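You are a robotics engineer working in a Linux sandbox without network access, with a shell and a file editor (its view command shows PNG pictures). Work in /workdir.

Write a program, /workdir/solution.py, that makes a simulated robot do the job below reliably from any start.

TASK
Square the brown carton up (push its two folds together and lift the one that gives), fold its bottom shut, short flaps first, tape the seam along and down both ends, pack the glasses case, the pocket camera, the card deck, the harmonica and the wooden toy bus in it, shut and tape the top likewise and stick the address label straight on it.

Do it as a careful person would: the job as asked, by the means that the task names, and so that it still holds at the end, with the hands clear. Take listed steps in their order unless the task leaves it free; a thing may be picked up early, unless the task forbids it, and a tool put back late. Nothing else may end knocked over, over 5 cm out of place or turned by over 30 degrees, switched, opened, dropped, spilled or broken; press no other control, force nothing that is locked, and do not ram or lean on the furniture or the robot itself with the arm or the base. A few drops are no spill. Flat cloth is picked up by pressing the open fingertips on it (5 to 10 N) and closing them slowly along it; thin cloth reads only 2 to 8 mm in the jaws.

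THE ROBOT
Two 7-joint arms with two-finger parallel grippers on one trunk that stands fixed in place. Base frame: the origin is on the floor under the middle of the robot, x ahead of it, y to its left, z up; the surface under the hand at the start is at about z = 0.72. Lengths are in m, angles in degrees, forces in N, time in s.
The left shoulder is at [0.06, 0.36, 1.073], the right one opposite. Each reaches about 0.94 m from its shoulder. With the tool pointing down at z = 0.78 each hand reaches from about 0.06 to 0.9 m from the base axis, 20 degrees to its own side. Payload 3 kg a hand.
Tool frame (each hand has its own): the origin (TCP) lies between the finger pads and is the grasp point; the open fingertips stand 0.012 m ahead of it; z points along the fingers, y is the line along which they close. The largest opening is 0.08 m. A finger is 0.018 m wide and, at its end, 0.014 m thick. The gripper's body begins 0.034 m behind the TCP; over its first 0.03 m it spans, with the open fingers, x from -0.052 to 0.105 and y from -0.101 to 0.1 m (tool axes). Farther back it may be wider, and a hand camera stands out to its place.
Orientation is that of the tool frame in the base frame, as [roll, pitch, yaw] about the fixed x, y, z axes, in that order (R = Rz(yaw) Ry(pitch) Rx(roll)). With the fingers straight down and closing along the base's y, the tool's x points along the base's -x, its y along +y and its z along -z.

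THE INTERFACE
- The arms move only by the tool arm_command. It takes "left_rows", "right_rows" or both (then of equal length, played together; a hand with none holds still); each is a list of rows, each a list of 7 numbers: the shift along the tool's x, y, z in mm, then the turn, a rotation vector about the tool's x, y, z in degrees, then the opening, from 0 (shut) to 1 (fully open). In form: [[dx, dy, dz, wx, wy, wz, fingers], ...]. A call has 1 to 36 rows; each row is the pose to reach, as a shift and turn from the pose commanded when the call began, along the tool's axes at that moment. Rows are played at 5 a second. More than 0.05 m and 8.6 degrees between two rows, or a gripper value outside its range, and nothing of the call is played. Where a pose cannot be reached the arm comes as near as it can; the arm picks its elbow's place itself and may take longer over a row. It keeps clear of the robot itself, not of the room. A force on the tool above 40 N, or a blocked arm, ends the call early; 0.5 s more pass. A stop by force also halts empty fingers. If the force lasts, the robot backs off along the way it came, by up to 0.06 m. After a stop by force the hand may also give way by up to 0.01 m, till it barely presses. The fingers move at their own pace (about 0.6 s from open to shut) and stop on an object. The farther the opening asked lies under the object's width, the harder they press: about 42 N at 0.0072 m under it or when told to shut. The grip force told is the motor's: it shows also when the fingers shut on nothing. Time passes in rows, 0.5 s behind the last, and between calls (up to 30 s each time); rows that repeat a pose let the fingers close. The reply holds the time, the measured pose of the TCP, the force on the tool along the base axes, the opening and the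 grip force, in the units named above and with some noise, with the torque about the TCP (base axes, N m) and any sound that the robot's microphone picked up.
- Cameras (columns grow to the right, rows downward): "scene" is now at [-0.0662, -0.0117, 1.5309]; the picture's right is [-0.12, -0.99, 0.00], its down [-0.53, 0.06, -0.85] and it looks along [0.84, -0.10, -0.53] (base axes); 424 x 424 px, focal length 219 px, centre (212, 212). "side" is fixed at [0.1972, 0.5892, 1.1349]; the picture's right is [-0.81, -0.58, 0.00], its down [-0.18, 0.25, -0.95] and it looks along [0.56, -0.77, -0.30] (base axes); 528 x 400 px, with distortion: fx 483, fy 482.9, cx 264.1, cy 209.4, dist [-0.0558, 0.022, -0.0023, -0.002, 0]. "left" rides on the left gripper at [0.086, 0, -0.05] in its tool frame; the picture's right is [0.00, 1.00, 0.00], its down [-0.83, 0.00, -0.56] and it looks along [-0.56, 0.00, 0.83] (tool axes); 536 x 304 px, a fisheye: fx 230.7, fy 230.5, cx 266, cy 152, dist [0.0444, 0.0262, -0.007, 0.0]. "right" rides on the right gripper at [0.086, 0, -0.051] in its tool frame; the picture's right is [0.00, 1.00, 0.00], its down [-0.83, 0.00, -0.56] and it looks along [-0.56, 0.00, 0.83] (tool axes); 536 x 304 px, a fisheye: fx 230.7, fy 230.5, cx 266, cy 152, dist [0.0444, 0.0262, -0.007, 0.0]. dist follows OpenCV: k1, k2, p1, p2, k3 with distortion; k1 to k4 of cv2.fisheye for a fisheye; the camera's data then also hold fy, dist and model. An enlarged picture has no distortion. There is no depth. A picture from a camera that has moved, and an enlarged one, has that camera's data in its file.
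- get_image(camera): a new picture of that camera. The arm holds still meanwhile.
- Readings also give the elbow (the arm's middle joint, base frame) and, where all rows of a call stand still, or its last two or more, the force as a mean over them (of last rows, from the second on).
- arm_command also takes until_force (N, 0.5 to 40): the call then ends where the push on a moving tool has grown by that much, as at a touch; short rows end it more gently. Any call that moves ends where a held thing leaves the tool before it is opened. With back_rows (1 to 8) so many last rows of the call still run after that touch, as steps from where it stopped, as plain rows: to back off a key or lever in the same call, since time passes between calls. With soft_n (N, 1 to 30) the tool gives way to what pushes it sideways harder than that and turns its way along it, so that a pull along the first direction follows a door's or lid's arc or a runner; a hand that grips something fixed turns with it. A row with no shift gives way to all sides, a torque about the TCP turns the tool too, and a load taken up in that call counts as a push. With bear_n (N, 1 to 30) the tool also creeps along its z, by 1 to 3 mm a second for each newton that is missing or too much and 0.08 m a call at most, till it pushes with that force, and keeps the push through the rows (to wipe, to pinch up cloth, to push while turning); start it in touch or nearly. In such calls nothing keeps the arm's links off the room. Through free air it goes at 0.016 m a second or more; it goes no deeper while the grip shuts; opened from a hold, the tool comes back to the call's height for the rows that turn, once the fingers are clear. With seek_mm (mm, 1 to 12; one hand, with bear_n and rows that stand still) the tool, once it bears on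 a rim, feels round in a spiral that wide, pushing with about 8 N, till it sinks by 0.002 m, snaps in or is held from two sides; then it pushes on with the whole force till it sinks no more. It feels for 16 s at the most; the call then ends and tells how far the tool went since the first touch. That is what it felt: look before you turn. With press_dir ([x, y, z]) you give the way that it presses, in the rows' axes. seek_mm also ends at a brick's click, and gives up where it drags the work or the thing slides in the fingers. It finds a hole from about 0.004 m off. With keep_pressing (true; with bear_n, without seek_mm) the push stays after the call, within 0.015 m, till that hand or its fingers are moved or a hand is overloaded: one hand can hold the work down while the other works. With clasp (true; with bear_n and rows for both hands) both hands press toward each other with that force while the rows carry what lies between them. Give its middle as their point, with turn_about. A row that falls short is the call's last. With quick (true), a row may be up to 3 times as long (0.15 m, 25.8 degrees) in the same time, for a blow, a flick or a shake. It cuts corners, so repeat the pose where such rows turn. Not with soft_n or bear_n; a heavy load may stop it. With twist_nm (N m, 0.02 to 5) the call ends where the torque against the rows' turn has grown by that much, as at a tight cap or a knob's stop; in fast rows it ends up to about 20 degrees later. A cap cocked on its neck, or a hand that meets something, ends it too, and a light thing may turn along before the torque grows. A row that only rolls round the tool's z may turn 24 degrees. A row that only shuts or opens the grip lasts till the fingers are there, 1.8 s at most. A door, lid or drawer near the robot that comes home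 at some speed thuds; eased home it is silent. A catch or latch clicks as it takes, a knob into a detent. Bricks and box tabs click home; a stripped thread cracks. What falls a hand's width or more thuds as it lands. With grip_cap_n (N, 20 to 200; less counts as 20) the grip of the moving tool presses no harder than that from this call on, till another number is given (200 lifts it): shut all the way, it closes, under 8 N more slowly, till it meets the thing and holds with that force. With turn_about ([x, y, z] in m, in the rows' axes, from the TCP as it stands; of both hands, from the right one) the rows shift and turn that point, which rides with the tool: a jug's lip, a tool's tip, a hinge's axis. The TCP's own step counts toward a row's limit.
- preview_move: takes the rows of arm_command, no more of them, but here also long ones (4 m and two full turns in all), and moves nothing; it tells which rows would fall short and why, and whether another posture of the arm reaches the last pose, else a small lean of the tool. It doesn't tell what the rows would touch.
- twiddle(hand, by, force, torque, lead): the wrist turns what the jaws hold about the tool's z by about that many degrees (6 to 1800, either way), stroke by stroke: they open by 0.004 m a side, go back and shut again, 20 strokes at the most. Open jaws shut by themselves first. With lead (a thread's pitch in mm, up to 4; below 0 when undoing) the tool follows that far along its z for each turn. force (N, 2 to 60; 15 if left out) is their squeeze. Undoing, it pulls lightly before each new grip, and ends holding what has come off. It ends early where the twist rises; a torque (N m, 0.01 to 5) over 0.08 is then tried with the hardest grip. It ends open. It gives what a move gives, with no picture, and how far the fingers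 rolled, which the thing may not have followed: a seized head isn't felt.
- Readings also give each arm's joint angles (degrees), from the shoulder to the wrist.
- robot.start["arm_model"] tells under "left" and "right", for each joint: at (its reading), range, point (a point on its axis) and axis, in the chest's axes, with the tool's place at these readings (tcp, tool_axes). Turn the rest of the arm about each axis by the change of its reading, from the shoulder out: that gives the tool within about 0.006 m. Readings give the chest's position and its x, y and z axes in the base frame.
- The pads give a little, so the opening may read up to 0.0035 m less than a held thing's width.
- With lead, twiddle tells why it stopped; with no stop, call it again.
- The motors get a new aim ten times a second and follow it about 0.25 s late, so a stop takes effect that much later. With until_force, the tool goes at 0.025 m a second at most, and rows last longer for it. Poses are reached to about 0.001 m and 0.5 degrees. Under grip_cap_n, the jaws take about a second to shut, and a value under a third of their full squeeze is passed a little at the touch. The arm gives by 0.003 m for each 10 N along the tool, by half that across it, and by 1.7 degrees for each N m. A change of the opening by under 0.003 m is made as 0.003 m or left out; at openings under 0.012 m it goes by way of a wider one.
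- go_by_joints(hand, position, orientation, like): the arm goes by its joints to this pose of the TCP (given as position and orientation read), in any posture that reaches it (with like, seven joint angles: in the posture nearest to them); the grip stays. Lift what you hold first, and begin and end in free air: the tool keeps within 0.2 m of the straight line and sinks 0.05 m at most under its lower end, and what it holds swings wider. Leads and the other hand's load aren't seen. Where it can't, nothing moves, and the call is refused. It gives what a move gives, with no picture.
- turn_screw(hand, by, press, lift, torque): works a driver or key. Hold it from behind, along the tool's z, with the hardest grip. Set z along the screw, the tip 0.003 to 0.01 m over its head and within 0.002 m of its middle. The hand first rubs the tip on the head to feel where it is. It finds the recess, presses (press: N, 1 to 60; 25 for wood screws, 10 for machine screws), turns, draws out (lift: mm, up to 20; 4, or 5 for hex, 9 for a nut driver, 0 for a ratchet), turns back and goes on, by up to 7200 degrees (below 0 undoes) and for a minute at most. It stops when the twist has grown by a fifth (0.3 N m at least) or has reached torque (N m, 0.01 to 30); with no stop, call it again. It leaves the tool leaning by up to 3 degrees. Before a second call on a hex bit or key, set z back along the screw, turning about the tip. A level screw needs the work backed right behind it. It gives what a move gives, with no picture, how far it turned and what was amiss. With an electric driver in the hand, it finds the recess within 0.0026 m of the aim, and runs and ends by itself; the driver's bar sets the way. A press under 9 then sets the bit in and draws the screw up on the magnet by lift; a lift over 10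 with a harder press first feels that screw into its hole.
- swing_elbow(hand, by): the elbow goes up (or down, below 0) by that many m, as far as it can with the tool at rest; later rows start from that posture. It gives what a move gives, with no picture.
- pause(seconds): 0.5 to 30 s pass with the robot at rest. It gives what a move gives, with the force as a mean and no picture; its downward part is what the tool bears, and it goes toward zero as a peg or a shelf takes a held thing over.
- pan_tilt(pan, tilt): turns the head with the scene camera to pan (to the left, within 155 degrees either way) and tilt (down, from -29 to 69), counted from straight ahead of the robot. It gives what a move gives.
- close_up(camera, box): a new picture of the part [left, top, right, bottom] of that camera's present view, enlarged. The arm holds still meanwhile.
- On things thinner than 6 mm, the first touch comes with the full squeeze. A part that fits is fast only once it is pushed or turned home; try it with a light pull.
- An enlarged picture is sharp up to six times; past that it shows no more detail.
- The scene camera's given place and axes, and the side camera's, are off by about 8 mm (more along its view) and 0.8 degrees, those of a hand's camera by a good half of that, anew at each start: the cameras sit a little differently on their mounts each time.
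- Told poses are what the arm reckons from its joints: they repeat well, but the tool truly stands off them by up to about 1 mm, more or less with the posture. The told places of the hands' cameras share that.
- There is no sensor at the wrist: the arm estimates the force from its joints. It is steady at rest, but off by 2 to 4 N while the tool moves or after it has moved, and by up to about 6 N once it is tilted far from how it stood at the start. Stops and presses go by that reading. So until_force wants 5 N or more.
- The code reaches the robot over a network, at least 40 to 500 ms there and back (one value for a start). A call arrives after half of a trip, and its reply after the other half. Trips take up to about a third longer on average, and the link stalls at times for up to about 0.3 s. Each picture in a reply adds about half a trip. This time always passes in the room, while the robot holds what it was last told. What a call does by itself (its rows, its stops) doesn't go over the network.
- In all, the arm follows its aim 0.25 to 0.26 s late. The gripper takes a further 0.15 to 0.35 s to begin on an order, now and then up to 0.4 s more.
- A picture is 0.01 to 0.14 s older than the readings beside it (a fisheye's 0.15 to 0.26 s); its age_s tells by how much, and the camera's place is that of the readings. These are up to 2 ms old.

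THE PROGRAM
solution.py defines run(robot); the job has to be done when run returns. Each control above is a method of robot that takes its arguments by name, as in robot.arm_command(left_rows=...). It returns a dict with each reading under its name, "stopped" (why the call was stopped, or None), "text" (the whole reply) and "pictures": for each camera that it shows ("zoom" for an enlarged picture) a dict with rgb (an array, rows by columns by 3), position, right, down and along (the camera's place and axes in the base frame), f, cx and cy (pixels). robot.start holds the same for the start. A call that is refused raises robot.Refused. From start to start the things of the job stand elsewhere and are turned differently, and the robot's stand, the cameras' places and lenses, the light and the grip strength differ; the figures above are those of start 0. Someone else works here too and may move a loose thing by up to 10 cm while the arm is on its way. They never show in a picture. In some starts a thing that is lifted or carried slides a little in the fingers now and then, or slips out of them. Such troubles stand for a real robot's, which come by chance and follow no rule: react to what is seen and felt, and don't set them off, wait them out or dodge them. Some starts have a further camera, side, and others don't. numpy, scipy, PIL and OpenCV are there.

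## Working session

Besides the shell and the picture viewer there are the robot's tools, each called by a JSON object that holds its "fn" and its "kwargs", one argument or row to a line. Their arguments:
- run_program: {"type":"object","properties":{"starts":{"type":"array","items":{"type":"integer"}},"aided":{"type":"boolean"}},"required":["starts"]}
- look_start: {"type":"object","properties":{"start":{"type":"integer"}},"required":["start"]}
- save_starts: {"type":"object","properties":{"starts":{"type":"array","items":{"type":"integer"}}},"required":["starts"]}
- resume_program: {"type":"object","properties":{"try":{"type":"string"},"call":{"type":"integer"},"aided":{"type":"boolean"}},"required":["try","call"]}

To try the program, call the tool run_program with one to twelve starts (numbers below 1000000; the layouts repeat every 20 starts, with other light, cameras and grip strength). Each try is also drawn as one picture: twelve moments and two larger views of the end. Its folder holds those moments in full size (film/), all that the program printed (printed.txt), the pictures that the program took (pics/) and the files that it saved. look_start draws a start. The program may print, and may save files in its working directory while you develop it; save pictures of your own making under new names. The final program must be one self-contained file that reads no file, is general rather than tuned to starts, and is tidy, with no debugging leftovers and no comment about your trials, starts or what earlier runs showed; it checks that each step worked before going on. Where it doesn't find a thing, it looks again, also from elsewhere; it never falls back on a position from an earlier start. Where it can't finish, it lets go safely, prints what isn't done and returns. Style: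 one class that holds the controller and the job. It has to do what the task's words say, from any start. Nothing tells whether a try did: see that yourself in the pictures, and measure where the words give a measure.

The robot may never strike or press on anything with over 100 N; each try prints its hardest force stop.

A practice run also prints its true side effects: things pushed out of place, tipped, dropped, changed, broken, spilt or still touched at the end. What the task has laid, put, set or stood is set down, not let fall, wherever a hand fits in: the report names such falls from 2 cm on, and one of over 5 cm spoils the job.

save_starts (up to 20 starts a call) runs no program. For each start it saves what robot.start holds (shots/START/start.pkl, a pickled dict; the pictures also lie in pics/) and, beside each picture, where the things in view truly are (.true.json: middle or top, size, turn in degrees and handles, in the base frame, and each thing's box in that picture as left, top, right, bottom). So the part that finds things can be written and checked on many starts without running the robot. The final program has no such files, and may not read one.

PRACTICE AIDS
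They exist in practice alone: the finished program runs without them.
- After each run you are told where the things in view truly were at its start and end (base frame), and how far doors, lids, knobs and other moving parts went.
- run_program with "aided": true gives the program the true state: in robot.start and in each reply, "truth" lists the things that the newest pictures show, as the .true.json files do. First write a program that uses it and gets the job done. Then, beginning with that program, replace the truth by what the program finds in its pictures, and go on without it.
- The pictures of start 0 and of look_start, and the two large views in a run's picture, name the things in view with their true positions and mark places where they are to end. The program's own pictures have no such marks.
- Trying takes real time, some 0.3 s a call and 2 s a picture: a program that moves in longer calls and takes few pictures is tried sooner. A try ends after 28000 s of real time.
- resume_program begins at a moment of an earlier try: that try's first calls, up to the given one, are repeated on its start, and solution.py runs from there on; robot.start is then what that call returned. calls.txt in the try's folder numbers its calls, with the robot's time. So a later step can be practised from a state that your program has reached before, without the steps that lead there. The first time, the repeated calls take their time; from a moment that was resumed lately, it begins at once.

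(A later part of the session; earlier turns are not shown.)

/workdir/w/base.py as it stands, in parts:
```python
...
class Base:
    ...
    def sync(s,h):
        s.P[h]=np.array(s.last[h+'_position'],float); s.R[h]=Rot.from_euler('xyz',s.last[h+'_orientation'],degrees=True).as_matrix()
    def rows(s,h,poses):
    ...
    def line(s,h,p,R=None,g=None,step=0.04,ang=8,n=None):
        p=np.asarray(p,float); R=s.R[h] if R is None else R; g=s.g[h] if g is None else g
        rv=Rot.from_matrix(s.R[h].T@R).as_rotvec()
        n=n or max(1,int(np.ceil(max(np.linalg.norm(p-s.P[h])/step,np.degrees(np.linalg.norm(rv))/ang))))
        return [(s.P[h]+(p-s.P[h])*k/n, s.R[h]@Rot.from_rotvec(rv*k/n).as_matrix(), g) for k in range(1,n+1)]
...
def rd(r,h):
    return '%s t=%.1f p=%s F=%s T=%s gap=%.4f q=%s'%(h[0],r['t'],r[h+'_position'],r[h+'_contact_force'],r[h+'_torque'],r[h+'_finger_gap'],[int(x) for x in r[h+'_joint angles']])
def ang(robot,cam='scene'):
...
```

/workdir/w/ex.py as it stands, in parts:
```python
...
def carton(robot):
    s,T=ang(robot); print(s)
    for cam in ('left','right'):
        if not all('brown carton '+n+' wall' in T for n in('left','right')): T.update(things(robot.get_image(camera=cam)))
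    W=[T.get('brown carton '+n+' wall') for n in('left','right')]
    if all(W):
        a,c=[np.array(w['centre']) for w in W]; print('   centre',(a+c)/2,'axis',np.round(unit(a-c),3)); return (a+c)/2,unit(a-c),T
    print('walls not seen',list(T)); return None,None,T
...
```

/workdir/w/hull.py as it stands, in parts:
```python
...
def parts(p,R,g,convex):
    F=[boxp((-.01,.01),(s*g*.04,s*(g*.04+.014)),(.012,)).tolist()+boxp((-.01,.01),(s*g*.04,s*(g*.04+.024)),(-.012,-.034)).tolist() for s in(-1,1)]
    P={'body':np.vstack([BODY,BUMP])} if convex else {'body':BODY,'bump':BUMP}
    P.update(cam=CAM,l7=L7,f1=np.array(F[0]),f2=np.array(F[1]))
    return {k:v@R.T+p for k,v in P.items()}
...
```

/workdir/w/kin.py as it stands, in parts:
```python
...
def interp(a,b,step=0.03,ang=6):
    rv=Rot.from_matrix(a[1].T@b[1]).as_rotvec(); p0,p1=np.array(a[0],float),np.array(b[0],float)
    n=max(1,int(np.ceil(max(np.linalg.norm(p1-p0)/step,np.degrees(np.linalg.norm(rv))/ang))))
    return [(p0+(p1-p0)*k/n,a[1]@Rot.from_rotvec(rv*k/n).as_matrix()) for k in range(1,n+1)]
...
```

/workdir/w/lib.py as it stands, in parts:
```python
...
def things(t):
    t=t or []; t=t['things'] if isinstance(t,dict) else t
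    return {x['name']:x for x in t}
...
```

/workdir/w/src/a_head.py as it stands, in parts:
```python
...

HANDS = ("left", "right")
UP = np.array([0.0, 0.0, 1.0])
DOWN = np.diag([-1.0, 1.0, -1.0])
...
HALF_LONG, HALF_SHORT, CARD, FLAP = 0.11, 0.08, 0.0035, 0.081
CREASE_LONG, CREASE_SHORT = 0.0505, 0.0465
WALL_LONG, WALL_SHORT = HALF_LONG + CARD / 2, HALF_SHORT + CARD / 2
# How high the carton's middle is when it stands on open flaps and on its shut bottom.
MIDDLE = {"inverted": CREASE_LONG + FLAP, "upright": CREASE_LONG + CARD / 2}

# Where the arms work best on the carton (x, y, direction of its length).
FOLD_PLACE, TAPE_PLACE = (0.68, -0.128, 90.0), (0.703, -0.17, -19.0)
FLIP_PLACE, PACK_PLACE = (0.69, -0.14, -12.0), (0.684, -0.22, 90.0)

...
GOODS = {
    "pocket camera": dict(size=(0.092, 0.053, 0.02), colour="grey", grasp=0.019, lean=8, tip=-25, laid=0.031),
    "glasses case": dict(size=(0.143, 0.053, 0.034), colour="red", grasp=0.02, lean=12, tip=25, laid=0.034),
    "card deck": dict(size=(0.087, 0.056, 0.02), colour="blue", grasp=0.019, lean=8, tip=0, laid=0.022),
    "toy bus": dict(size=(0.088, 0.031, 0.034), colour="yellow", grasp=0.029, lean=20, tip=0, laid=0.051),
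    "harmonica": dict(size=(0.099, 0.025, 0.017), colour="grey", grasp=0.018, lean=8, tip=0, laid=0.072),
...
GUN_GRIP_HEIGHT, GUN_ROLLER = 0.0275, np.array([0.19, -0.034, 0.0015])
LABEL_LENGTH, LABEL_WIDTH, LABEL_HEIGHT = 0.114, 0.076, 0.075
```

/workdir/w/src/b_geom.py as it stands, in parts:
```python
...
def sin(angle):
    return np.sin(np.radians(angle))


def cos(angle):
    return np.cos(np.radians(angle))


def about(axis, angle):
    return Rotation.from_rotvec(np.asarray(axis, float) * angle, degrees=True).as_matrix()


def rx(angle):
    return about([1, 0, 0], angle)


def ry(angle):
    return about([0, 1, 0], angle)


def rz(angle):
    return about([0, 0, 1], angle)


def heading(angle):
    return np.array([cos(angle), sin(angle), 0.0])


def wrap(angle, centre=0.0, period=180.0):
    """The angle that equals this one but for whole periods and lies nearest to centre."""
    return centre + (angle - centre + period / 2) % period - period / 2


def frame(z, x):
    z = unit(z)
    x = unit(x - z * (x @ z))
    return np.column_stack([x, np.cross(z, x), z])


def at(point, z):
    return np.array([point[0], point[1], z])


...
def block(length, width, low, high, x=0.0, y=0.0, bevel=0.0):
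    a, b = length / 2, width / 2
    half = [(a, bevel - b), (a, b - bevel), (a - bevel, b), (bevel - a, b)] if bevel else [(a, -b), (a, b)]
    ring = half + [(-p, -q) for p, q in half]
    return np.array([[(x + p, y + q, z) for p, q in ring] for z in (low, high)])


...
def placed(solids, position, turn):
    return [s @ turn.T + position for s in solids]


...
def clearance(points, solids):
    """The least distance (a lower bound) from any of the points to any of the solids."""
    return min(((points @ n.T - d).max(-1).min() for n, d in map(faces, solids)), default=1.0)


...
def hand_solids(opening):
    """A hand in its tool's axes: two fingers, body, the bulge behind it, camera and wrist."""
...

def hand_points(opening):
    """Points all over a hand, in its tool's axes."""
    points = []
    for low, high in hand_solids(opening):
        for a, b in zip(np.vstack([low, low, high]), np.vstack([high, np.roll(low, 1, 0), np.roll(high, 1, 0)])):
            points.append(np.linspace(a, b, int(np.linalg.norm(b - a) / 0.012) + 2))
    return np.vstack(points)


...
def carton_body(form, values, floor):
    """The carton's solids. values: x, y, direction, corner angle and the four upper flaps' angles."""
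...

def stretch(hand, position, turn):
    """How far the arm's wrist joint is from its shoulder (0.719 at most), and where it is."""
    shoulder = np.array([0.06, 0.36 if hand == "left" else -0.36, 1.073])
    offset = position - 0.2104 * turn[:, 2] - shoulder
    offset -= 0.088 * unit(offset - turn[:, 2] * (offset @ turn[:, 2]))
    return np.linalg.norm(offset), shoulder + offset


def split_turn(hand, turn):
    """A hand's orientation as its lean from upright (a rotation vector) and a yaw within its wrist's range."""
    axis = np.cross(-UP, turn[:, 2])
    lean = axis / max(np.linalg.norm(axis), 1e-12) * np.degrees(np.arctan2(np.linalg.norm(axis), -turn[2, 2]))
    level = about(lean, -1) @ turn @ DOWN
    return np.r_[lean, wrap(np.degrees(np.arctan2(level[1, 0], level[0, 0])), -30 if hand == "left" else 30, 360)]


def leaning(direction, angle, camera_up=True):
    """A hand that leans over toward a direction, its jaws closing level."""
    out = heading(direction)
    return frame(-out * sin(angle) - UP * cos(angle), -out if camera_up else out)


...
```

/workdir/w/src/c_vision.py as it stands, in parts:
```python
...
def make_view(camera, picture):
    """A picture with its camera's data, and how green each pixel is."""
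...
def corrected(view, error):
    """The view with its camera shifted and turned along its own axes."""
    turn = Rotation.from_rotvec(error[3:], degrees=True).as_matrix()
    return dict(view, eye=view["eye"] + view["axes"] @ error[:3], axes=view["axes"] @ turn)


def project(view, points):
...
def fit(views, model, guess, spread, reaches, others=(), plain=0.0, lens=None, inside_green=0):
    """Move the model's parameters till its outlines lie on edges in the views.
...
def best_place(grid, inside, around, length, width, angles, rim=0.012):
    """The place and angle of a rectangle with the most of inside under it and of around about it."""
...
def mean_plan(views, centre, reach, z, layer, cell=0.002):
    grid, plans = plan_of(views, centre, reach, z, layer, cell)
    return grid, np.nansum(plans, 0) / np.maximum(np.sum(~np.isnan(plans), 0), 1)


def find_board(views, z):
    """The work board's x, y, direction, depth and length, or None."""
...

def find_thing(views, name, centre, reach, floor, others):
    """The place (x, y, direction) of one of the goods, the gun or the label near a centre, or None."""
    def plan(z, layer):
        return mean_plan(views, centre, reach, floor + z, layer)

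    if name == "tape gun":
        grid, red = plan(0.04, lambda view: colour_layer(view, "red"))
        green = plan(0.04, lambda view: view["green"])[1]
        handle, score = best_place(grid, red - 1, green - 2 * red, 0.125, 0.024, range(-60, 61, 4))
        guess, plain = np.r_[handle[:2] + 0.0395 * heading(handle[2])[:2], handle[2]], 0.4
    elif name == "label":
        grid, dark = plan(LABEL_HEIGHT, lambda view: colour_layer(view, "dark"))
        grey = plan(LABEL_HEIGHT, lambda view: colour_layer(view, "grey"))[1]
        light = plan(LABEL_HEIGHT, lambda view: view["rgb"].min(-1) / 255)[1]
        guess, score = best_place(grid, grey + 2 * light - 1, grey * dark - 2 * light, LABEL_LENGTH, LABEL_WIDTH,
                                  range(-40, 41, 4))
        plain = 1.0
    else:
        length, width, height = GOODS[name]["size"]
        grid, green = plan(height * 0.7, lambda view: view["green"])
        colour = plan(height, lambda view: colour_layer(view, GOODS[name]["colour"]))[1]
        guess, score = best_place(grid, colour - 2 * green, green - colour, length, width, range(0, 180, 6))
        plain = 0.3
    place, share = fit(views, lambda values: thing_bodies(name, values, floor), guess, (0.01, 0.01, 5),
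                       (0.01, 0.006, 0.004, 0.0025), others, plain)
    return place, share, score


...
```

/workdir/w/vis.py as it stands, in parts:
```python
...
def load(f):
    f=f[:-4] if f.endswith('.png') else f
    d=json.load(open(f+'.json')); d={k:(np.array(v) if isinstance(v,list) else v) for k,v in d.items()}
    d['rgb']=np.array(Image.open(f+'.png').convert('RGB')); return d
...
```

```bash
cd /workdir; for n in 025 030 044 045 047 051 053 054 056 057 061 063 064 066; do echo "#### $n"; sed -n '/^def run/,$p' runs/${n}_start1/solution.py; done
```

```text
#### 025
def run(robot):
    b=Base(robot)
    c,n,T=carton(robot); n=unit([n[0],n[1],0])
    roll(b,robot,np.array([c[0],c[1],0.84]),n,0.1135,np.array([0.68+0.0275,-0.13,ZB+0.131]),0.92,g=0.9,a0=-45,n2=np.array([0,1.,0]))
    print(b.last['right_elbow'],b.last['right_joint angles'],b.last['left_joint angles'])
    both(b,([0.6,0.15,1.1],DOWN,0.0),([0.64,-0.36,1.1],DOWN,0.5))
    c,n,T=carton(robot)
    zoom(robot,'scene',[0.66,-0.13,0.86],0.45)
    # yaw
    n=unit([n[0],n[1],0]); psi0=np.degrees(np.arctan2(n[1],n[0]))-90
    def pin(psi,z,g,cc=c): return np.array([cc[0],cc[1],z])+RZ(psi)@[0,-0.112,0],RZ(psi)@DOWN,g
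    b.move('right',*pin(psi0,1.04,0.4)); b.move('right',*pin(psi0,0.98,0.4),step=0.02); r=b.play({'right':[pin(psi0,0.98,0.0)]*5},grip_cap_n=20); print(rd(r,'right'))
    b.move('right',*pin(psi0,0.982,0.0))
    c2=np.array([0.68,-0.12,0])
    b.play({'right':[pin(psi0+(-90-psi0)*k/18,0.982,0.0,c+(c2-c)*k/18) for k in range(1,19)]})
    b.move('right',*pin(-90,0.98,0.0,c2)); b.play({'right':[pin(-90,0.98,0.3,c2)]*4}); b.move('right',*pin(-90,1.05,0.3,c2))
    b.move('right',[0.6,-0.33,1.1])
    c,n,T=carton(robot); dump(T)
    zoom(robot,'scene',[0.66,-0.13,0.86],0.45)
#### 030
def run(robot):
    b=Base(robot)
    c=np.array([0.6805,-0.129,0.907]); ax=np.array([0,1.,0])
    shorts(b,robot,c,ax)
    both(b,([0.55,0.15,1.1],DOWN,0.0),([0.64,-0.26,1.06],RZ(-45)@DOWN,0.4))
    c,n,T=carton(robot)
    yaw(b,robot,c*[1,1,0],np.degrees(np.arctan2(n[1],n[0]))-90,np.array([0.68,-0.12,0]),90)
    b.move('right',[0.72,-0.26,1.05],RZ(90)@DOWN,0.0)
    c,n,T=carton(robot); dump(T); c[2]=0.911; n=unit([-n[0],-n[1],0])
    longs(b,robot,c,n)
    print(rd(b.last,'left'));print(rd(b.last,'right'))
    zoom(robot,'scene',c,0.45)
#### 044
def run(robot):
    b=Base(robot)
    c,n,T=carton(robot)
    yaw(b,robot,c*[1,1,0],np.degrees(np.arctan2(n[1],n[0]))-90,np.array([0.705,-0.168,0]),68)
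    b.move('right',[0.72,-0.30,1.05],RZ(90)@DOWN,0.0)
    c,n,T=carton(robot); c[2]=0.911; n=unit([-n[0],-n[1],0])
    longs(b,robot,c,n); print(rd(b.last,'left'))
    b.move('left',b.P['left']-UP*0.002)
    c,n,T=carton(robot); c[2]=0.9128; psi=np.degrees(np.arctan2(n[1],n[0]))%360
    ax=RZ(psi-180)@np.array([1.,0,0]); lat=np.cross(UP,ax)
    getgun(b,robot)
    b.move('right',*gunpose(c+[0,-0.15,0],psi,-0.13,0.06,-25)); b.move('right',*gunpose(c,psi,-0.14,0.03,0))
    def go(*K,step=0.006):
        gunpath(b,c,psi,[go.k,*K],step); go.k=K[-1]; print(K[-1],FR(b.last),b.last['right_finger_gap'])
    go.k=(-0.14,0.03,0)
    go((-0.133,-0.05,10),step=0.015); print(rd(b.last,'right'))
    go((-0.121,-0.05,10),step=0.003); go((-0.121,-0.005,10)); go((-0.119,0.004,10),(-0.114,0.009,5),(-0.105,0.0095,0)); go((-0.01,0.0095,-10))
    print(ang(robot,'side')[0])
    b.move('left',b.P['left']+UP*0.025); RL=lean(psi-180+95,50); print(ang(robot,'side')[0],FR(b.last))
    b.move('left',*touch(c+lat*0.055+UP*0.02,UP,RL,0.9)); r=b.move('left',*touch(c+lat*0.055,UP,RL,0.9,0.005),step=0.005); print(FR(r,'left'))
    print(ang(robot,'side')[0],FR(b.last))
    go((0.03,0.009,-15)); go((0.07,0.009,-20)); go((0.108,0.008,-35)); go((0.113,0.008,-55)); go((0.122,0.007,-62),(0.128,0,-66),(0.128,-0.008,-68),(0.119,-0.010,-68))
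    go((0.119,-0.03,-68)); go((0.119,-0.05,-68)); print(rd(b.last,'right'))
    go((0.135,-0.05,-68)); snap(robot,'side',c+[-0.11,0.03,-0.04],0.18)
    go((0.135,0.03,-55),step=0.02); go((0.13,0.09,-35),step=0.02)
    b.move('right',*gunpose(c+[0,-0.15,0],psi,0.08,0.09,-35)); print(rd(b.last,'right'))
    b.move('left',b.P['left']+[0,0.03,0.05]); b.move('left',[0.55,0.25,1.05],DOWN)
    b.move('right',[0.66,-0.6,1.0],TG); snap(robot,'scene',c+[0,0,-0.03],0.3); carton(robot)
    b.move('right',PG+[0,0,0.03],step=0.02); r=b.move('right',PG+[0,0,0.001],step=0.004); print(rd(r,'right'))
    b.play({'right':[(b.P['right'],TG,0.7)]*4}); b.move('right',PG+[-0.02,0,0.12]); b.move('right',[0.6,-0.4,1.05],DOWN)
    print(snap(robot,'right').get('red tape gun'))
#### 045
def run(robot):
    b=Base(robot)
    c=np.array([0.7035,-0.173,0]); n=RZ(-12)@np.array([0,1.,0]); c2=np.array([0.69,-0.14,0])
    flip(b,robot,c,n,c2,n)
    both(b,([0.55,0.25,1.05],DOWN,1.0),([0.68,-0.25,1.03],RZ(-12)@DOWN,0.4))
    c,a,T=carton(robot)
    yaw(b,robot,c2,78,np.array([0.68,-0.12,0]),0,z=0.897,lift=0.015)
    b.move('right',[0.6,-0.4,1.05],DOWN)
    c,a,T=carton(robot); dump(T)
    pic=robot.get_image(camera='scene')['pictures']['scene']; e=np.array(pic['position'])
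    p=np.array([0.5,0.1,1.1]); v=unit(p+[0,0,0.07]-e)
    for R in(frame(np.cross(v,[0,-1,0])*-1,y=-v),):
        pass
    z=unit(-UP+v*(UP@v)); print(z)
    for R in(frame(z,x=-v),frame(z,y=v)):
        b.move('left',p,R,1.0); print(rd(b.last,'left'),b.last['left_orientation']); snap(robot,'scene',p-z*0.1,0.36)
    b.move('left',[0.55,0.25,1.05],DOWN)
#### 047
def run(robot):
    b=Base(robot); c=np.array([0.6925,-0.1405,0.832]); ax=unit([0.978,-0.21,0])
    prebend(b,robot,c,ax)
    both(b,([0.55,0.25,1.05],RZ(-90)@DOWN,1.0),([0.64,-0.2,1.02],RZ(30)@DOWN,0.4)); print(ang(robot)[0])
    turn(b,robot,c,168,np.array([0.68,-0.22,0]),90,0.1117,0.897,0.012)
    b.move('right',[0.6,-0.4,1.05],DOWN)
    c,ax,T=carton(robot); ax=unit(ax*np.sign(ax[1])*[1,1,0]); c[2]=0.7365; dump(T)
    S=np.array([0.59,0.09]); RL=RZ(-90)@DOWN; RS=RZ(-90)@TI
    bring(b,robot,np.array([0.87,0.135,0.753]),RY(-14)@RX(-20)@RL,S+[0,0.015],RX(-20)@RL)
    b.move('right',[S[0],S[1],0.98],RS,1.0); t=see(robot)['glasses case']
    grab(b,robot,'right',[*t['centre'][:2],0.753],RZ(t['yaw']%180-90)@RS); put(b,robot,c,ax,-25,0.031,0.054); push(b,robot,c,ax,1); b.move('right',*inpose(c,ax,0,0.25,1.0),step=0.025)
    b.move('right',[0.66,-0.465,0.98],RZ(90)@TI); grab(b,robot,'right',[0.695,-0.465,0.758],RY(-19)@RZ(90)@TI); b.move('right',[0.66,-0.465,0.87])
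    put(b,robot,c,ax,18,0.04,0.039); push(b,robot,c,ax,-1); b.move('right',*inpose(c,ax,0,0.25,1.0),step=0.025)
#### 051
def run(robot):
    b=Base(robot); c=np.array([0.684,-0.2195,0.7365]); ax=RZ(92)@np.array([1.,0,0])
    S=np.array([0.59,0.09]); RL=RZ(-90)@DOWN; RS=RZ(-90)@TI
    def take(n,z):
        b.move('right',[S[0],S[1],0.98],RS,1.0); grab2(b,robot,'right',n,z,lambda a:RZ(a)@RS)
    out=lambda:b.move('right',*inpose(c,ax,0,0.25,0.8),step=0.025)
    take('pocket camera',0.748); put(b,robot,c,ax,-25,0.031,0.055); push(b,robot,c,ax,1); out()
    b.move('right',[0.66,-0.465,0.98],RZ(90)@TI); grab2(b,robot,'right','wooden toy bus',0.758,lambda a:RY(-19)@RZ(90+a)@TI); b.move('right',[0.66,-0.465,0.87])
    put(b,robot,c,ax,18,0.036,0.039); push(b,robot,c,ax,-1); out()
    bring(b,robot,np.array([0.77,0.074,0.746]),RX(-15)@RL,S,RX(-15)@RL)
    take('card deck',0.748); put(b,robot,c,ax,0,0.028,0.057); out()
    R=lean(165,47); p=np.array([0.87+0.0174,0.16,0.729+0.045])
    b.move('left',p+[-0.01,0,0.08],R,0.0); b.move('left',p+[0,0,0.015]); print(FR(b.move('left',p,step=0.004),'left')); print(FR(b.move('left',p+[-0.09,0,0],step=0.01),'left'))
    b.move('left',b.P['left']+[0,0,0.1]); b.move('left',[0.72,0.12,0.93],RL,1.0); see(robot,'left')
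#### 053
def run(robot):
    b=Base(robot); c=np.array([0.684,-0.2195,0.7365]); ax=RZ(92)@np.array([1.,0,0])
    S=np.array([0.585,0.09]); RL=RZ(-90)@DOWN; RS=RZ(-90)@TI
    b.move('left',[0.6,0.3,0.98],DOWN)
    R=RZ(24)@RY(-12)@RX(-45)@RZ(90)@DOWN; p=np.array([0.87-0.003,0.12+0.012,ZB+0.003+lowest(R,0.08)]); print(p)
    b.move('left',p+[-0.03,0.03,0.10],R,1.0); r=b.move('left',p+UP*0.03); r=b.move('left',p,step=0.006); print(rd(r,'left')); see(robot,'left')
    p2=p
    r=b.play({'left':[(p2,R,0.0)]*6},grip_cap_n=20); print(rd(r,'left')); see(robot,'left')
    r=b.move('left',p2+UP*0.06,step=0.01); print(rd(r,'left')); see(robot,'left')
    M=RZ(-24); r=b.move('left',[S[0],S[1]+0.012,p2[2]+0.06],M@R); print(rd(r,'left'))
    r=b.move('left',[S[0],S[1]+0.012,p2[2]+0.001],step=0.008); b.play({'left':[(b.P['left'],b.R['left'],1.0)]*4}); b.move('left',b.P['left']+UP*0.08); b.move('left',[0.55,0.42,0.98],DOWN)
    def take(n,z):
        b.move('right',[S[0],S[1],0.98],RS,1.0); grab2(b,robot,'right',n,z,lambda a:RZ(a)@RS)
    out=lambda:b.move('right',*inpose(c,ax,0,0.25,0.8),step=0.025)
    take('glasses case',0.749); put(b,robot,c,ax,25,0.034,0.054); push(b,robot,c,ax,-1); out()
    bring(b,robot,np.array([0.77,0.074,0.746]),RX(-15)@RZ(90)@DOWN,S,RX(-15)@RZ(90)@DOWN)
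    take('card deck',0.748); put(b,robot,c,ax,0,0.022,0.057); out()
    b.move('right',[0.66,-0.465,0.98],RZ(90)@TI); grab2(b,robot,'right','wooden toy bus',0.758,lambda a:RY(-19)@RZ(90+a)@TI); b.move('right',[0.66,-0.465,0.87])
    put(b,robot,c,ax,3,0.052,0.039); out()
    take('harmonica',0.747); put(b,robot,c,ax,0,0.073,0.027); out()
#### 054
def run(robot):
    b=Base(robot); c=np.array([0.6845,-0.2205,0.828]); ax=RZ(92)@np.array([1.,0,0])
    b.move('right',[0.64,-0.42,1.02],DOWN,1.0); b.move('left',[0.62,0.1,1.02],DOWN,1.0)
    shorts2(b,robot,c,ax,[(0.037,-0.022),(0.035,-0.027),(0.034,-0.030)],[30])
    see(robot,'scene')
#### 056
def run(robot):
    b=Base(robot); c=np.array([0.684,-0.221,0.832])
    b.move('left',[0.6,0.25,1.05],DOWN,1.0); b.move('right',[0.62,-0.3,1.03],RZ(-45)@DOWN)
    drag(b,robot,c,182,np.array([0.70,-0.17,0.832]),253)
    b.move('right',[0.72,-0.30,1.05],RZ(90)@DOWN,0.0)
    c,n,T=carton(robot); c[2]=0.832; n=unit([n[0],n[1],0])*np.sign(n[0])
    longs2(b,robot,c,n); print(rd(b.last,'left')); carton(robot)
#### 057
def run(robot):
    b=Base(robot); b.g['right']=0
    c,n,T=carton(robot); c[2]=0.832; ax=unit([n[0],n[1],0])*np.sign(n[0]); t0=-36
    a0=np.degrees(np.arctan2(ax[1],ax[0])); RL=lean(a0+135,45); RR=lean(a0-65,48,-1)
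    P=lambda th,pr=0.0:(lfpose('left',c,ax,-0.045,0.068,th,RL,pr),lfpose('right',c,ax,-0.035,np.interp(th,[50,90],[0.068,0.045]),th,RR,pr))
    L,R=P(t0,-0.025); both(b,(L[0]+UP*0.12,RL,0.0),(R[0]+UP*0.12,RR,0.0)); both(b,L,R)
    K=[P(th,np.interp(th,[t0,0,30,80,90],[-0.01,0,0.002,0.002,0.004])) for th in range(t0,13,6)]
    b.play({'left':[k[0] for k in K],'right':[k[1] for k in K]})
    for th in list(range(18,67,6))+[72,78,84,90]:
        both(b,*P(th,0.002),n=2); s=ang(robot)[0]; print(th,F(b.last),' '.join(w for w in s.split() if 'tofl' in w),s[-36:])
#### 061
def run(robot):
    b=Base(robot); b.g['right']=0; c=np.array([0.7035,-0.1745,0.8338]); psi=164.2
    def go(*K,step=0.006):
        gunpath(b,c,psi,[go.k,*K],step); go.k=K[-1]; print(np.round(K[-1],4),FR(b.last),b.last['right_finger_gap'])
    go.k=(-0.133,-0.05,10)
    for s in (-0.129,-0.127,-0.125,-0.123,-0.121,-0.119,-0.117): go((s,-0.05,10))
    for z in np.arange(-0.044,-0.004,0.006): go((-0.117,z,10))
    go((-0.119,0.004,10),(-0.114,0.009,5),(-0.105,0.0095,0)); go((-0.01,0.0095,-10))
    go((-0.01,0.13,-20),step=0.02); b.move('right',[0.66,-0.6,1.0],TG)
    b.move('left',b.P['left']+[0,0.03,0.05]); b.move('left',[0.6,0.1,1.0],DOWN); b.move('left',[0.75,0.0,0.95],RZ(90)@DOWN); b.move('left',[0.80,-0.10,0.90],RX(-25)@RZ(140)@DOWN)
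    snap(robot,'left',[0.812,-0.205,0.78],0.2)
#### 063
def run(robot):
    b=Base(robot); H=np.array([0.804,-0.476,0.804])
    p,R,g=labpose(H,0,0,0.04)
    b.move('right',[0.70,-0.476,0.95],R,g); b.move('right',p+[-0.012,0,0.04]); b.move('right',p+[-0.012,0,-0.004],step=0.01); r=b.move('right',p+[0,0,-0.004],step=0.004); print(rd(r,'right'),lab(robot))
    for A in ((0,6,12,18,24,30),(36,42,48,54,57)):
        r=b.play({'right':[labpose(H,0,a,np.interp(a,[0,30,57],[0.04,0.025,0.013])) for a in A]}); print(FR(r),lab(robot)); snap(robot,'right',H,0.14)
    r=b.play({'right':[labpose(H,0,57,g) for g in (0.009,0.005,0.002,0,0,0,0)]},grip_cap_n=20); print(rd(r,'right'),lab(robot)); snap(robot,'right',H,0.14)
    p=b.P['right']
    for d in ([0,0,0.015],[0,0,0.04],[-0.01,0,0.08],[-0.03,0,0.12]):
        r=b.move('right',p+d,step=0.005); print(rd(r,'right'),lab(robot)); snap(robot,'right',b.P['right']+[0.03,0,-0.03],0.18)
#### 064
def run(robot):
    b=Base(robot); b.g['right']=0; c=np.array([0.7035,-0.1745,0.8338]); az=-15.8; f=RZ(az)@np.array([1.,0,0]); lat=np.cross(UP,f)
    tip=c+f*0.057+lat*0.041
    def P(a,up=0.0):
        t=np.radians(a); H=tip-f*0.075*np.cos(t)+UP*(0.075*np.sin(t)+up+0.001)
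        return labpose(H,az,57,0.0,L=0.038,deep=0.019)
    b.move('right',b.P['right']+UP*0.04); b.move('right',*P(65,0.04)); b.move('right',*P(65,0.01),step=0.01); print(lab(robot))
    for A in ((65,60,55,50),(45,40,35,30),(25,20,15,10),(6,3,0)):
        r=b.play({'right':[P(a) for a in A]}); print(A[-1],FR(r),lab(robot)); snap(robot,'right',tip-f*0.05,0.16)
    H=tip-f*0.075+UP*0.001
    r=b.play({'right':[labpose(H,az,57,g,L=0.038,deep=0.019) for g in (0.013,0.013,0.013,0.02,0.02)]}); print('open',FR(r),lab(robot)); snap(robot,'right',tip-f*0.05,0.16)
    p=b.P['right']
    for d in (0.008,0.016,0.03,0.06):
        r=b.move('right',p-b.R['right'][:,2]*d,step=0.004); print(d,FR(r),lab(robot))
    snap(robot,'right',tip-f*0.05,0.2); print('want',tip-f*0.057)
#### 066
def run(robot):
    b=Base(robot); b.g['right']=0; c=np.array([0.7035,-0.1745,0.8338]); az=-15.8; f=RZ(az)@np.array([1.,0,0]); lat=np.cross(UP,f)
    tip=c+f*0.057+lat*0.041; H=tip-f*0.075+UP*0.001
    ok=[]
    for la in (95,105,115):
      for lam in (50,42):
        RL=lean(az+la,lam)
        T=lambda s,l,h,pr=0.0:touch(c+f*s+lat*l+UP*h,UP,RL,0.0,pr)
        prev(b,robot,str((la,lam)),left=[T(0.045,0.12,0.06),T(0.045,0.06,0.0),T(0.03,0.05,0.0),T(0.005,0.06,0.0)])
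    RL=lean(az+105,50)
    b.move('left',*T(0.045,0.12,0.06))
    b.move('left',*T(0.045,0.06,0.02)); r=b.move('left',*T(0.045,0.06,0.0,0.003),step=0.004); print(F(robot.pause(seconds=0.6)),lab(robot)); snap(robot,'right',tip-f*0.05,0.16)
    r=b.play({'right':[labpose(H,az,57,g,L=0.038,deep=0.019) for g in (0.013,0.013,0.013,0.02,0.02)]}); print('open',F(r),lab(robot)); snap(robot,'right',tip-f*0.05,0.16)
    p=b.P['right']
    for d in (0.008,0.016,0.03,0.06):
        r=b.move('right',p-b.R['right'][:,2]*d,step=0.004); print(d,F(r),lab(robot))
    snap(robot,'right',tip-f*0.05,0.2); print('want',tip-f*0.057)
```

View /workdir/start0/pics/000_scene.png

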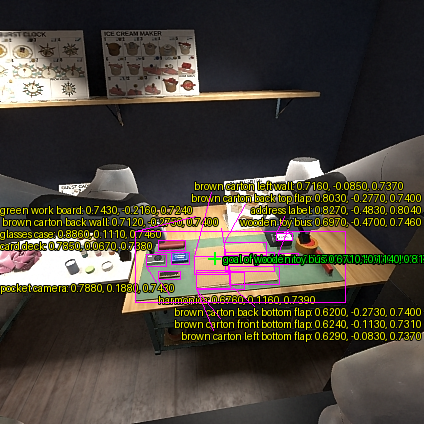

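```bash
cd /workdir; cat w/kin.py; sed -n '/^def run/,$p' runs/067_start3/solution.py; python - <<'E'
import json
t=json.load(open('/workdir/shots/1/pics/000_scene.true.json'))
t=t['things'] if isinstance(t,dict) else t
for x in t:
    if 'carton' in x['name'] and ('front' in x['name'] or x['name']=='brown carton' or 'left' in x['name']): print(x)
print([x['name'] for x in t])
E
```

```text
import numpy as np, pickle
from scipy.spatial.transform import Rotation as Rot
from base import *
ST=pickle.load(open('/workdir/shots/0/start.pkl','rb'))
CH=np.array([0,0,1.073])
def rodr(a,t):
    K=np.array([[0,-a[2],a[1]],[a[2],0,-a[0]],[-a[1],a[0],0]]); return np.eye(3)+np.sin(t)*K+(1-np.cos(t))*K@K
class Arm:
    def __init__(s,h,st=ST):
        m=st['arm_model'][h]; s.h=h
        s.q0=np.array(m['at']); s.rng=np.array(m['range']); s.pt=np.array(m['point'])+CH; s.ax=np.array([unit(a) for a in m['axis']])
        s.tcp=np.array(m['tcp'])+CH; s.R0=Rot.from_matrix(np.array(m['tool_axes']).T).as_matrix()
    def fk(s,q,full=False):
        R=np.eye(3); t=np.zeros(3); P=[];A=[]
        for i in range(7):
            P.append(R@s.pt[i]+t); A.append(R@s.ax[i])
            Q=rodr(s.ax[i],np.radians(q[i]-s.q0[i]))
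            t=t+R@(s.pt[i]-Q@s.pt[i]); R=R@Q
        p=R@s.tcp+t; Rt=R@s.R0
        return (p,Rt,np.array(P),np.array(A)) if full else (p,Rt)
    def ik(s,p,R,q,it=60,margin=3,centre=0.0):
        q=np.array(q,float); lo,hi=s.rng[:,0]+margin,s.rng[:,1]-margin
        for k in range(it):
            pp,RR,P,A=s.fk(q,True)
            e=np.r_[p-pp,0.3*Rot.from_matrix(R@RR.T).as_rotvec()]
            if np.linalg.norm(e)<2e-4 and (centre==0 or k>8): break
            J=np.vstack([np.cross(A,pp-P).T,0.3*A.T])
            w=np.ones(7)
            for _ in range(3):
                Jw=J*w; Ji=Jw.T@np.linalg.inv(Jw@Jw.T+1e-4*np.eye(6))
                dq=w*(Ji@e)
                if centre:
                    u=(q-(lo+hi)/2)/((hi-lo)/2); g=-centre*u**5
                    dq+=w*((np.eye(7)-Ji@Jw)@g)
                bad=((q<=lo+1e-6)&(dq<0))|((q>=hi-1e-6)&(dq>0))
                if not (bad&(w>0)).any(): break
                w[bad]=0
            dq=np.degrees(dq); dq*=min(1,15/max(1e-9,abs(dq).max()))
            q=np.clip(q+dq,lo,hi)
        pp,RR=s.fk(q)
        return q,np.linalg.norm(p-pp),np.degrees(np.linalg.norm(Rot.from_matrix(R@RR.T).as_rotvec()))
    def solve(s,p,R,n=12,seed=0):
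        rs=np.random.RandomState(seed); out=[]
        for k in range(n):
            q0=s.q0 if k==0 else s.rng[:,0]+rs.rand(7)*(s.rng[:,1]-s.rng[:,0])
            q,ep,er=s.ik(np.array(p,float),R,q0)
            if ep<1e-3 and er<0.5: out.append(q)
        return out
    def track(s,poses,q=None,centre=0.1):
        q=s.q0 if q is None else q; out=[]
        for p,R in poses:
            q,ep,er=s.ik(np.array(p,float),R,q,centre=centre,it=25); out.append((q,ep,er))
        return out
ARM={h:Arm(h) for h in('left','right')}
def RX(a): return Rot.from_euler('x',a,degrees=True).as_matrix()
def RY(a): return Rot.from_euler('y',a,degrees=True).as_matrix()
def RZ(a): return Rot.from_euler('z',a,degrees=True).as_matrix()
def interp(a,b,step=0.03,ang=6):
    rv=Rot.from_matrix(a[1].T@b[1]).as_rotvec(); p0,p1=np.array(a[0],float),np.array(b[0],float)
    n=max(1,int(np.ceil(max(np.linalg.norm(p1-p0)/step,np.degrees(np.linalg.norm(rv))/ang))))
    return [(p0+(p1-p0)*k/n,a[1]@Rot.from_rotvec(rv*k/n).as_matrix()) for k in range(1,n+1)]
def check(h,keys,q=None,verbose=True):
    A=ARM[h]; q=A.q0 if q is None else q; cur=A.fk(q); worst=0
    for k in keys:
        o=A.track(interp(cur,k),q); q=o[-1][0]; cur=k
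        ep=max(x[1] for x in o); er=max(x[2] for x in o); worst=max(worst,ep)
        if verbose:
            P=A.fk(q,True)[2]
            print(h,np.round(k[0],3),'q',np.round(q).astype(int),'err %.0fmm %.0fdeg'%(ep*1e3,er),'elbow',np.round(P[3],2),'wrist',np.round(P[5],2),'d=%.3f'%np.linalg.norm(P[5]-P[0]))
    return q,worst
def run(robot):
    b=Base(robot); out=[]
    robot.pan_tilt(pan=-14,tilt=42)
    def shot(cam,box=None):
        r=robot.get_image(camera=cam) if box is None else robot.close_up(camera=cam,box=box)
        pic=list(r['pictures'].values())[0]; out.append(dict(cam=cam,zoom=box,pic=pic,truth=r.get('truth'),**{k:r[k] for k in r if k.endswith(('position','orientation'))}))
        return pic
    V=lambda yaw,t:RZ(yaw)@RY(t)@DOWN
    both(b,([0.52,0.42,1.04],V(-30,0),1.0),([0.52,-0.62,1.04],V(30,0),1.0))
    pic=shot('scene'); u,v=project(pic,[0.735,-0.21,0.729]); h=0.55*pic['f']
    shot('scene',[int(u-h),int(v-h/2),int(u+h),int(v+h/2)]); shot('scene',[int(u-h/2),int(v-h/2),int(u+h/2),int(v+h/2)])
    for L,R in ((([0.66,0.10,1.0],V(0,12)),([0.66,-0.45,1.02],V(0,12))),
                (([0.73,0.12,0.98],V(-80,5)),([0.73,-0.50,1.0],V(80,5))),
                (([0.68,0.10,0.93],V(0,36)),([0.68,-0.48,0.95],V(0,36))),
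                (([0.71,0.03,0.98],V(75,18)),([0.71,-0.46,1.0],V(-75,18)))):
        both(b,(*L,1.0),(*R,1.0)); robot.pause(seconds=0.5)
        for h in('left','right'): shot(h); print(rd(b.last,h))
    shot('left',[116,0,420,304])
    pickle.dump(out,open('views.pkl','wb'))
{'name': 'brown carton', 'centre': [0.705, -0.11, 0.731], 'size': [0.22, 0.101, 0.004], 'yaw': -90.0, 'tilt': 0, 'foot_top_z': [0.729, 0.732]}
{'name': 'brown carton front bottom flap', 'centre': [0.614, -0.11, 0.731], 'handles': [[0.581, -0.075, 0.731]], 'moves': 'turns', 'axis': [0.0, 1.0, 0.0], 'pivot': [0.654, -0.11, 0.731], 'now': 0.0, 'shut_open': [90.0, 0.0], 'box': [198, 246, 233, 259]}
{'name': 'brown carton left bottom flap', 'centre': [0.618, -0.08, 0.737], 'handles': [[0.585, -0.106, 0.738]], 'moves': 'turns', 'axis': [0.0, -1.0, 0.03], 'pivot': [0.658, -0.08, 0.737], 'now': 0.0, 'shut_open': [90.0, 0.0], 'box': [197, 244, 224, 258]}
{'name': 'brown carton left wall', 'centre': [0.705, -0.08, 0.737], 'moves': 'turns', 'axis': [-1.0, 0.0, 0.0], 'pivot': [0.705, -0.16, 0.738], 'now': 2.0, 'shut_open': [90.0, 0.0], 'box': [196, 234, 222, 248]}
{'name': 'brown carton left top flap', 'centre': [0.792, -0.08, 0.737], 'handles': [[0.825, -0.08, 0.737]], 'moves': 'turns', 'axis': [0.0, 1.0, -0.03], 'pivot': [0.752, -0.08, 0.737], 'now': 0.0, 'shut_open': [90.0, 0.0], 'box': [196, 226, 219, 236]}
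['brown carton', 'glasses case', 'brown carton inside', 'pocket camera', 'card deck', 'harmonica', 'wooden toy bus', 'address label', 'brown carton back bottom flap', 'brown carton front bottom flap', 'brown carton left bottom flap', 'brown carton back wall', 'brown carton left wall', 'green work board', 'brown carton back top flap', 'brown carton left top flap']
```

```bash
cd /workdir; python - <<'E'
import re
p='w/src/b_geom.py'; s=open(p).read()
a=s.index('def leaning(')
s=s[:a]+'''def join_turn(parts):
    return about(parts[:3], 1) @ rz(parts[3]) @ DOWN


def grasp_turn(direction, tilt=0.0, lean=0.0):
    """A hand with its camera opposite a direction, tilted toward that direction and leaning across it."""
    return rz(direction) @ rx(lean) @ ry(tilt) @ DOWN


def touching(point, normal, turn, press=0.0, opening=0.0):
    """The pose in which the fingertips lie on a surface, pressed into it by a distance."""
    local = np.abs(turn.T @ normal)
    standoff = 0.009 * local[0] + (0.014 + 0.04 * opening) * local[1]
    return point + normal * (standoff - press) - turn[:, 2] * 0.012, turn, opening


def moved(pose, shift=(0, 0, 0), opening=None):
    return pose[0] + shift, pose[1], pose[2] if opening is None else opening


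def tween(keys, count):
    """count rows that run evenly through a table of keys, the first left out."""
    keys = np.array(keys, float)
    return np.column_stack([np.interp(np.linspace(0, len(keys) - 1, count + 1)[1:], range(len(keys)), column)
                            for column in keys.T])
'''
s=s.replace('''def stretch(hand''','''def obstacle(name, place, floor):
    """The room that a thing takes up; the label's includes its feeder."""
    if name == "tape gun":
        solids = [block(0.135, 0.03, 0, 0.046, x=-0.04), block(0.175, 0.126, 0, 0.058, 0.115, 0.017)]
    elif name == "label":
        solids = [block(0.144, 0.12, 0, LABEL_HEIGHT + 0.001, x=0.0145)]
    else:
        length, width, height = GOODS[name]["size"]
        solids = [block(length + 0.002, width + 0.004, 0, max(height, 0.028 if name == "pocket camera" else 0.02))]
    return placed(solids, at(place, floor), rz(place[2]))


def stretch(hand''')
s=s.replace('''def hand_points(opening):
    """Points all over a hand, in its tool's axes."""
    points = []
    for low, high in hand_solids(opening):
''','''def edge_points(solids):
    points = []
    for low, high in solids:
''')
open(p,'w').write(s)
p='w/src/a_head.py'; s=open(p).read()
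s=s.replace('''HANDS = ("left", "right")
''','''HANDS, CAMERAS, SIDE = ("left", "right"), ("left", "right", "scene"), {"left": 1, "right": -1}
''')
s=s.replace('''FOLD_PLACE, TAPE_PLACE = (0.68, -0.128, 90.0), (0.703, -0.17, -19.0)
FLIP_PLACE, PACK_PLACE = (0.69, -0.14, -12.0), (0.684, -0.22, 90.0)''','''FOLD_PLACE, TAPE_PLACE = (0.68, -0.13, 90.0), (0.703, -0.169, -19.0)
FLIP_PLACE, PACK_PLACE = (0.69, -0.14, -12.0), (0.684, -0.22, 90.0)''')
open(p,'w').write(s)
E
cat > w/src/d_job.py <<'E'


# --------------------------------------------------------------------------------------------- job

class CartonJob:
    """Drives both arms through the job and looks at the work before and after each step."""

    def __init__(self, robot):
        self.robot, self.reading, self.sounds = robot, robot.start, []
        self.pose = {hand: self.measured(hand) for hand in HANDS}
        self.camera_error = {camera: np.zeros(6) for camera in CAMERAS}
        self.scene = self.board = self.carton = None
        self.floor, self.form, self.places, self.packed = 0.72, "lying", {}, []

    def steps(self):
        return [("find the work", self.survey),
                ("square the carton up", self.square_up),
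                ("stand it bottom up", self.stand_up),
                ("fold the short bottom flaps", self.fold_short_flaps),
                ("turn it for taping", lambda: self.turn_to(TAPE_PLACE)),
                ("fold the long bottom flaps", self.fold_long_flaps),
                ("tape the bottom", self.tape_seam),
                ("set it upright", self.turn_over),
                ("spread its long flaps", self.spread_long_flaps),
                ("turn it for packing", lambda: self.turn_to(PACK_PLACE)),
                *[("pack the " + name, lambda name=name: self.pack(name)) for name in GOODS],
                ("fold the short top flaps", self.fold_short_flaps),
                ("turn it for taping", lambda: self.turn_to(TAPE_PLACE)),
                ("fold the long top flaps", self.fold_long_flaps),
                ("tape the top", self.tape_seam),
                ("stick the label on", self.stick_label),
                ("take the hands away", self.park)]

    def run(self):
        steps = self.steps()
        for number, (_, step) in enumerate(steps):
            try:
                step()
            except (RuntimeError, self.robot.Refused) as trouble:
                print("Gave up (%s). Not done: %s." % (trouble, "; ".join(name for name, _ in steps[number:])))
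                self.back_off()
                return
        print("The carton is packed, taped and labelled.")

    def until(self, done, act, look=None, tries=3):
        """Act and look till the work is done; an attempt that meets trouble is broken off."""
        reason = "it didn't work"
        for _ in range(tries):
            if done():
                return
            try:
                act()
            except RuntimeError as trouble:
                reason = trouble
                print("Trying again:", trouble)
                self.back_off()
            (look or self.see_carton)()
        if not done():
            raise RuntimeError(reason)

    # Motion. A pose is the TCP's position, the tool's axes and the opening from 0 to 1.

    def measured(self, hand):
        turn = Rotation.from_euler("xyz", self.reading[hand + "_orientation"], degrees=True).as_matrix()
        return np.array(self.reading[hand + "_position"], float), turn, min(1.0, self.gap(hand) / 0.08)

    def gap(self, hand):
        return self.reading[hand + "_finger_gap"]

    def force(self, hand):
        return np.array(self.reading[hand + "_contact_force"], float)

    def wait(self, seconds=0.5):
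        self.reading = self.robot.pause(seconds=seconds)

    def move(self, left=None, right=None, step=0.04, turn=8.0, **options):
        """Run one hand or both together to a pose or through a list of poses, by so much a row at most."""
        tables = {hand: np.array([np.r_[p, split_turn(hand, axes), opening] for p, axes, opening in
                                  [self.pose[hand], *(keys if isinstance(keys, list) else [keys])]])
                  for hand, keys in zip(HANDS, (left, right)) if keys is not None}
        change = np.diff(np.array(list(tables.values())), axis=1)
        counts = np.maximum(np.linalg.norm(change[..., :3], axis=-1) / step,
                            (np.linalg.norm(change[..., 3:6], axis=-1) + np.abs(change[..., 6])) / turn).max(0)
        counts = np.maximum(np.ceil(counts - 1e-6), 1).astype(int)
        paths = {hand: [(row[:3], join_turn(row[3:7]), end[7]) for start, end, n in zip(table, table[1:], counts)
                        for row in np.linspace(start, end, n + 1)[1:]] for hand, table in tables.items()}
        for first in range(0, counts.sum(), 36):
            self.play({hand: path[first:first + 36] for hand, path in paths.items()}, options)

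    def play(self, paths, options):
        """One arm command. Raises RuntimeError where it is stopped or falls short."""
        rows = {}
        for hand, path in paths.items():
            origin, axes, _ = self.pose[hand]
            rows[hand + "_rows"] = [np.r_[(p - origin) @ axes * 1000, Rotation.from_matrix(axes.T @ turn).as_rotvec(
                degrees=True), opening].tolist() for p, turn, opening in path]
        self.reading = self.robot.arm_command(**rows, **options)
        lines = self.reading["text"].split("\n")
        self.sounds += [word.strip(",.;") for line in lines if line.startswith("heard") for word in line.split()]
        trouble = self.reading["stopped"] or next((line for line in lines if "short by" in line), None)
        for hand, path in paths.items():
            self.pose[hand] = (*self.measured(hand)[:2], path[0][2]) if trouble else path[-1]
        if trouble:
            raise RuntimeError(trouble)

    def move_together(self, pairs, **options):
        """Run both hands through a list of pairs of poses."""
        self.move([pair[0] for pair in pairs], [pair[1] for pair in pairs], **options)

    def move_hand(self, hand, keys, **options):
        self.move(**{hand: keys}, **options)

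    def shift(self, hand, by, **options):
        self.move_hand(hand, moved(self.pose[hand], by), **options)

    def set_fingers(self, hand, opening, rows=4, **options):
        self.move_hand(hand, [moved(self.pose[hand], opening=opening)] * rows, **options)

    def settle(self):
        """Come to rest in free air, and make sure that the hands are where they are thought to be."""
        self.wait()
        for hand in HANDS:
            (position, turn, opening), (found, found_turn, _) = self.pose[hand], self.measured(hand)
            twist = np.degrees(Rotation.from_matrix(turn.T @ found_turn).magnitude())
            if np.linalg.norm(self.force(hand)) < 8 and (np.linalg.norm(found - position) > 0.003 or twist > 1.5):
                self.pose[hand] = found, found_turn, opening

    def parked(self, hand):
        return np.array([0.54, -0.18 + 0.46 * SIDE[hand], 1.1]), rz(-30 * SIDE[hand]) @ DOWN, 1.0

    def park(self):
        self.move(*map(self.parked, HANDS))

    def back_off(self):
        """Ease the fingers open, draw each hand back along its own axis and lift it."""
        for hand in HANDS:
            for stage in range(3):
                position, turn, opening = self.pose[hand]
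                target = [(position, turn, min(1.0, self.gap(hand) / 0.08 + 0.12)),
                          (position - turn[:, 2] * 0.04, turn, opening),
                          (at(position, max(position[2], self.carton_top() + 0.06)), turn, opening)][stage]
                try:
                    self.move_hand(hand, [target] * 3, step=0.02)
                except (RuntimeError, self.robot.Refused):
                    pass

    # Looking.

    def look(self, camera, centre=None, size=None):
        """A calibrated view, without the hands; the scene camera's is enlarged to a size about a centre."""
        if centre is None:
            picture = self.robot.get_image(camera=camera)["pictures"][camera]
        else:
            half = size / 2 * self.scene["focal"][0] / np.linalg.norm(centre - self.scene["eye"])
            box = np.clip(np.tile(project(self.scene, centre), 2) + [-half, -half, half, half], 0,
                          min(self.scene["green"].shape))
            picture = self.robot.close_up(camera=camera, box=[int(v) for v in box])["pictures"]["zoom"]
        view = corrected(make_view(camera, picture), self.camera_error[camera])
        for hand in HANDS:
            position, turn, opening = self.measured(hand)
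            view["blind"] += placed(hand_solids(opening)[:3 if hand == camera else None], position, turn)
            if camera == "scene":
                elbow = np.array(self.reading[hand + "_elbow"])
                forearm = stretch(hand, position, turn)[1] - elbow
                view["blind"] += placed([block(0.15, 0.15, -0.05, 0.45, bevel=0.04)], elbow, frame(forearm, UP))
        return view

    def survey(self):
        """Find the board, calibrate the cameras on it and on the flat carton, and find the other things."""
        self.move(*[(at(self.pose[hand][0], 1.08), self.pose[hand][1], 1.0) for hand in HANDS])
        self.move(*[moved(self.parked(hand), [0, 0.08 * SIDE[hand], -0.05]) for hand in HANDS])
        for pan in (-14, 15, -45):
            self.reading = self.robot.pan_tilt(pan=pan, tilt=42)
            self.wait()
            self.scene = self.look("scene")
            views = [self.look("scene", at(0.76 * heading(pan), self.floor), 1.25)]
            self.board = find_board(views, self.floor)
            if self.board is not None:
                break
        else:
            raise RuntimeError("no work board in sight")
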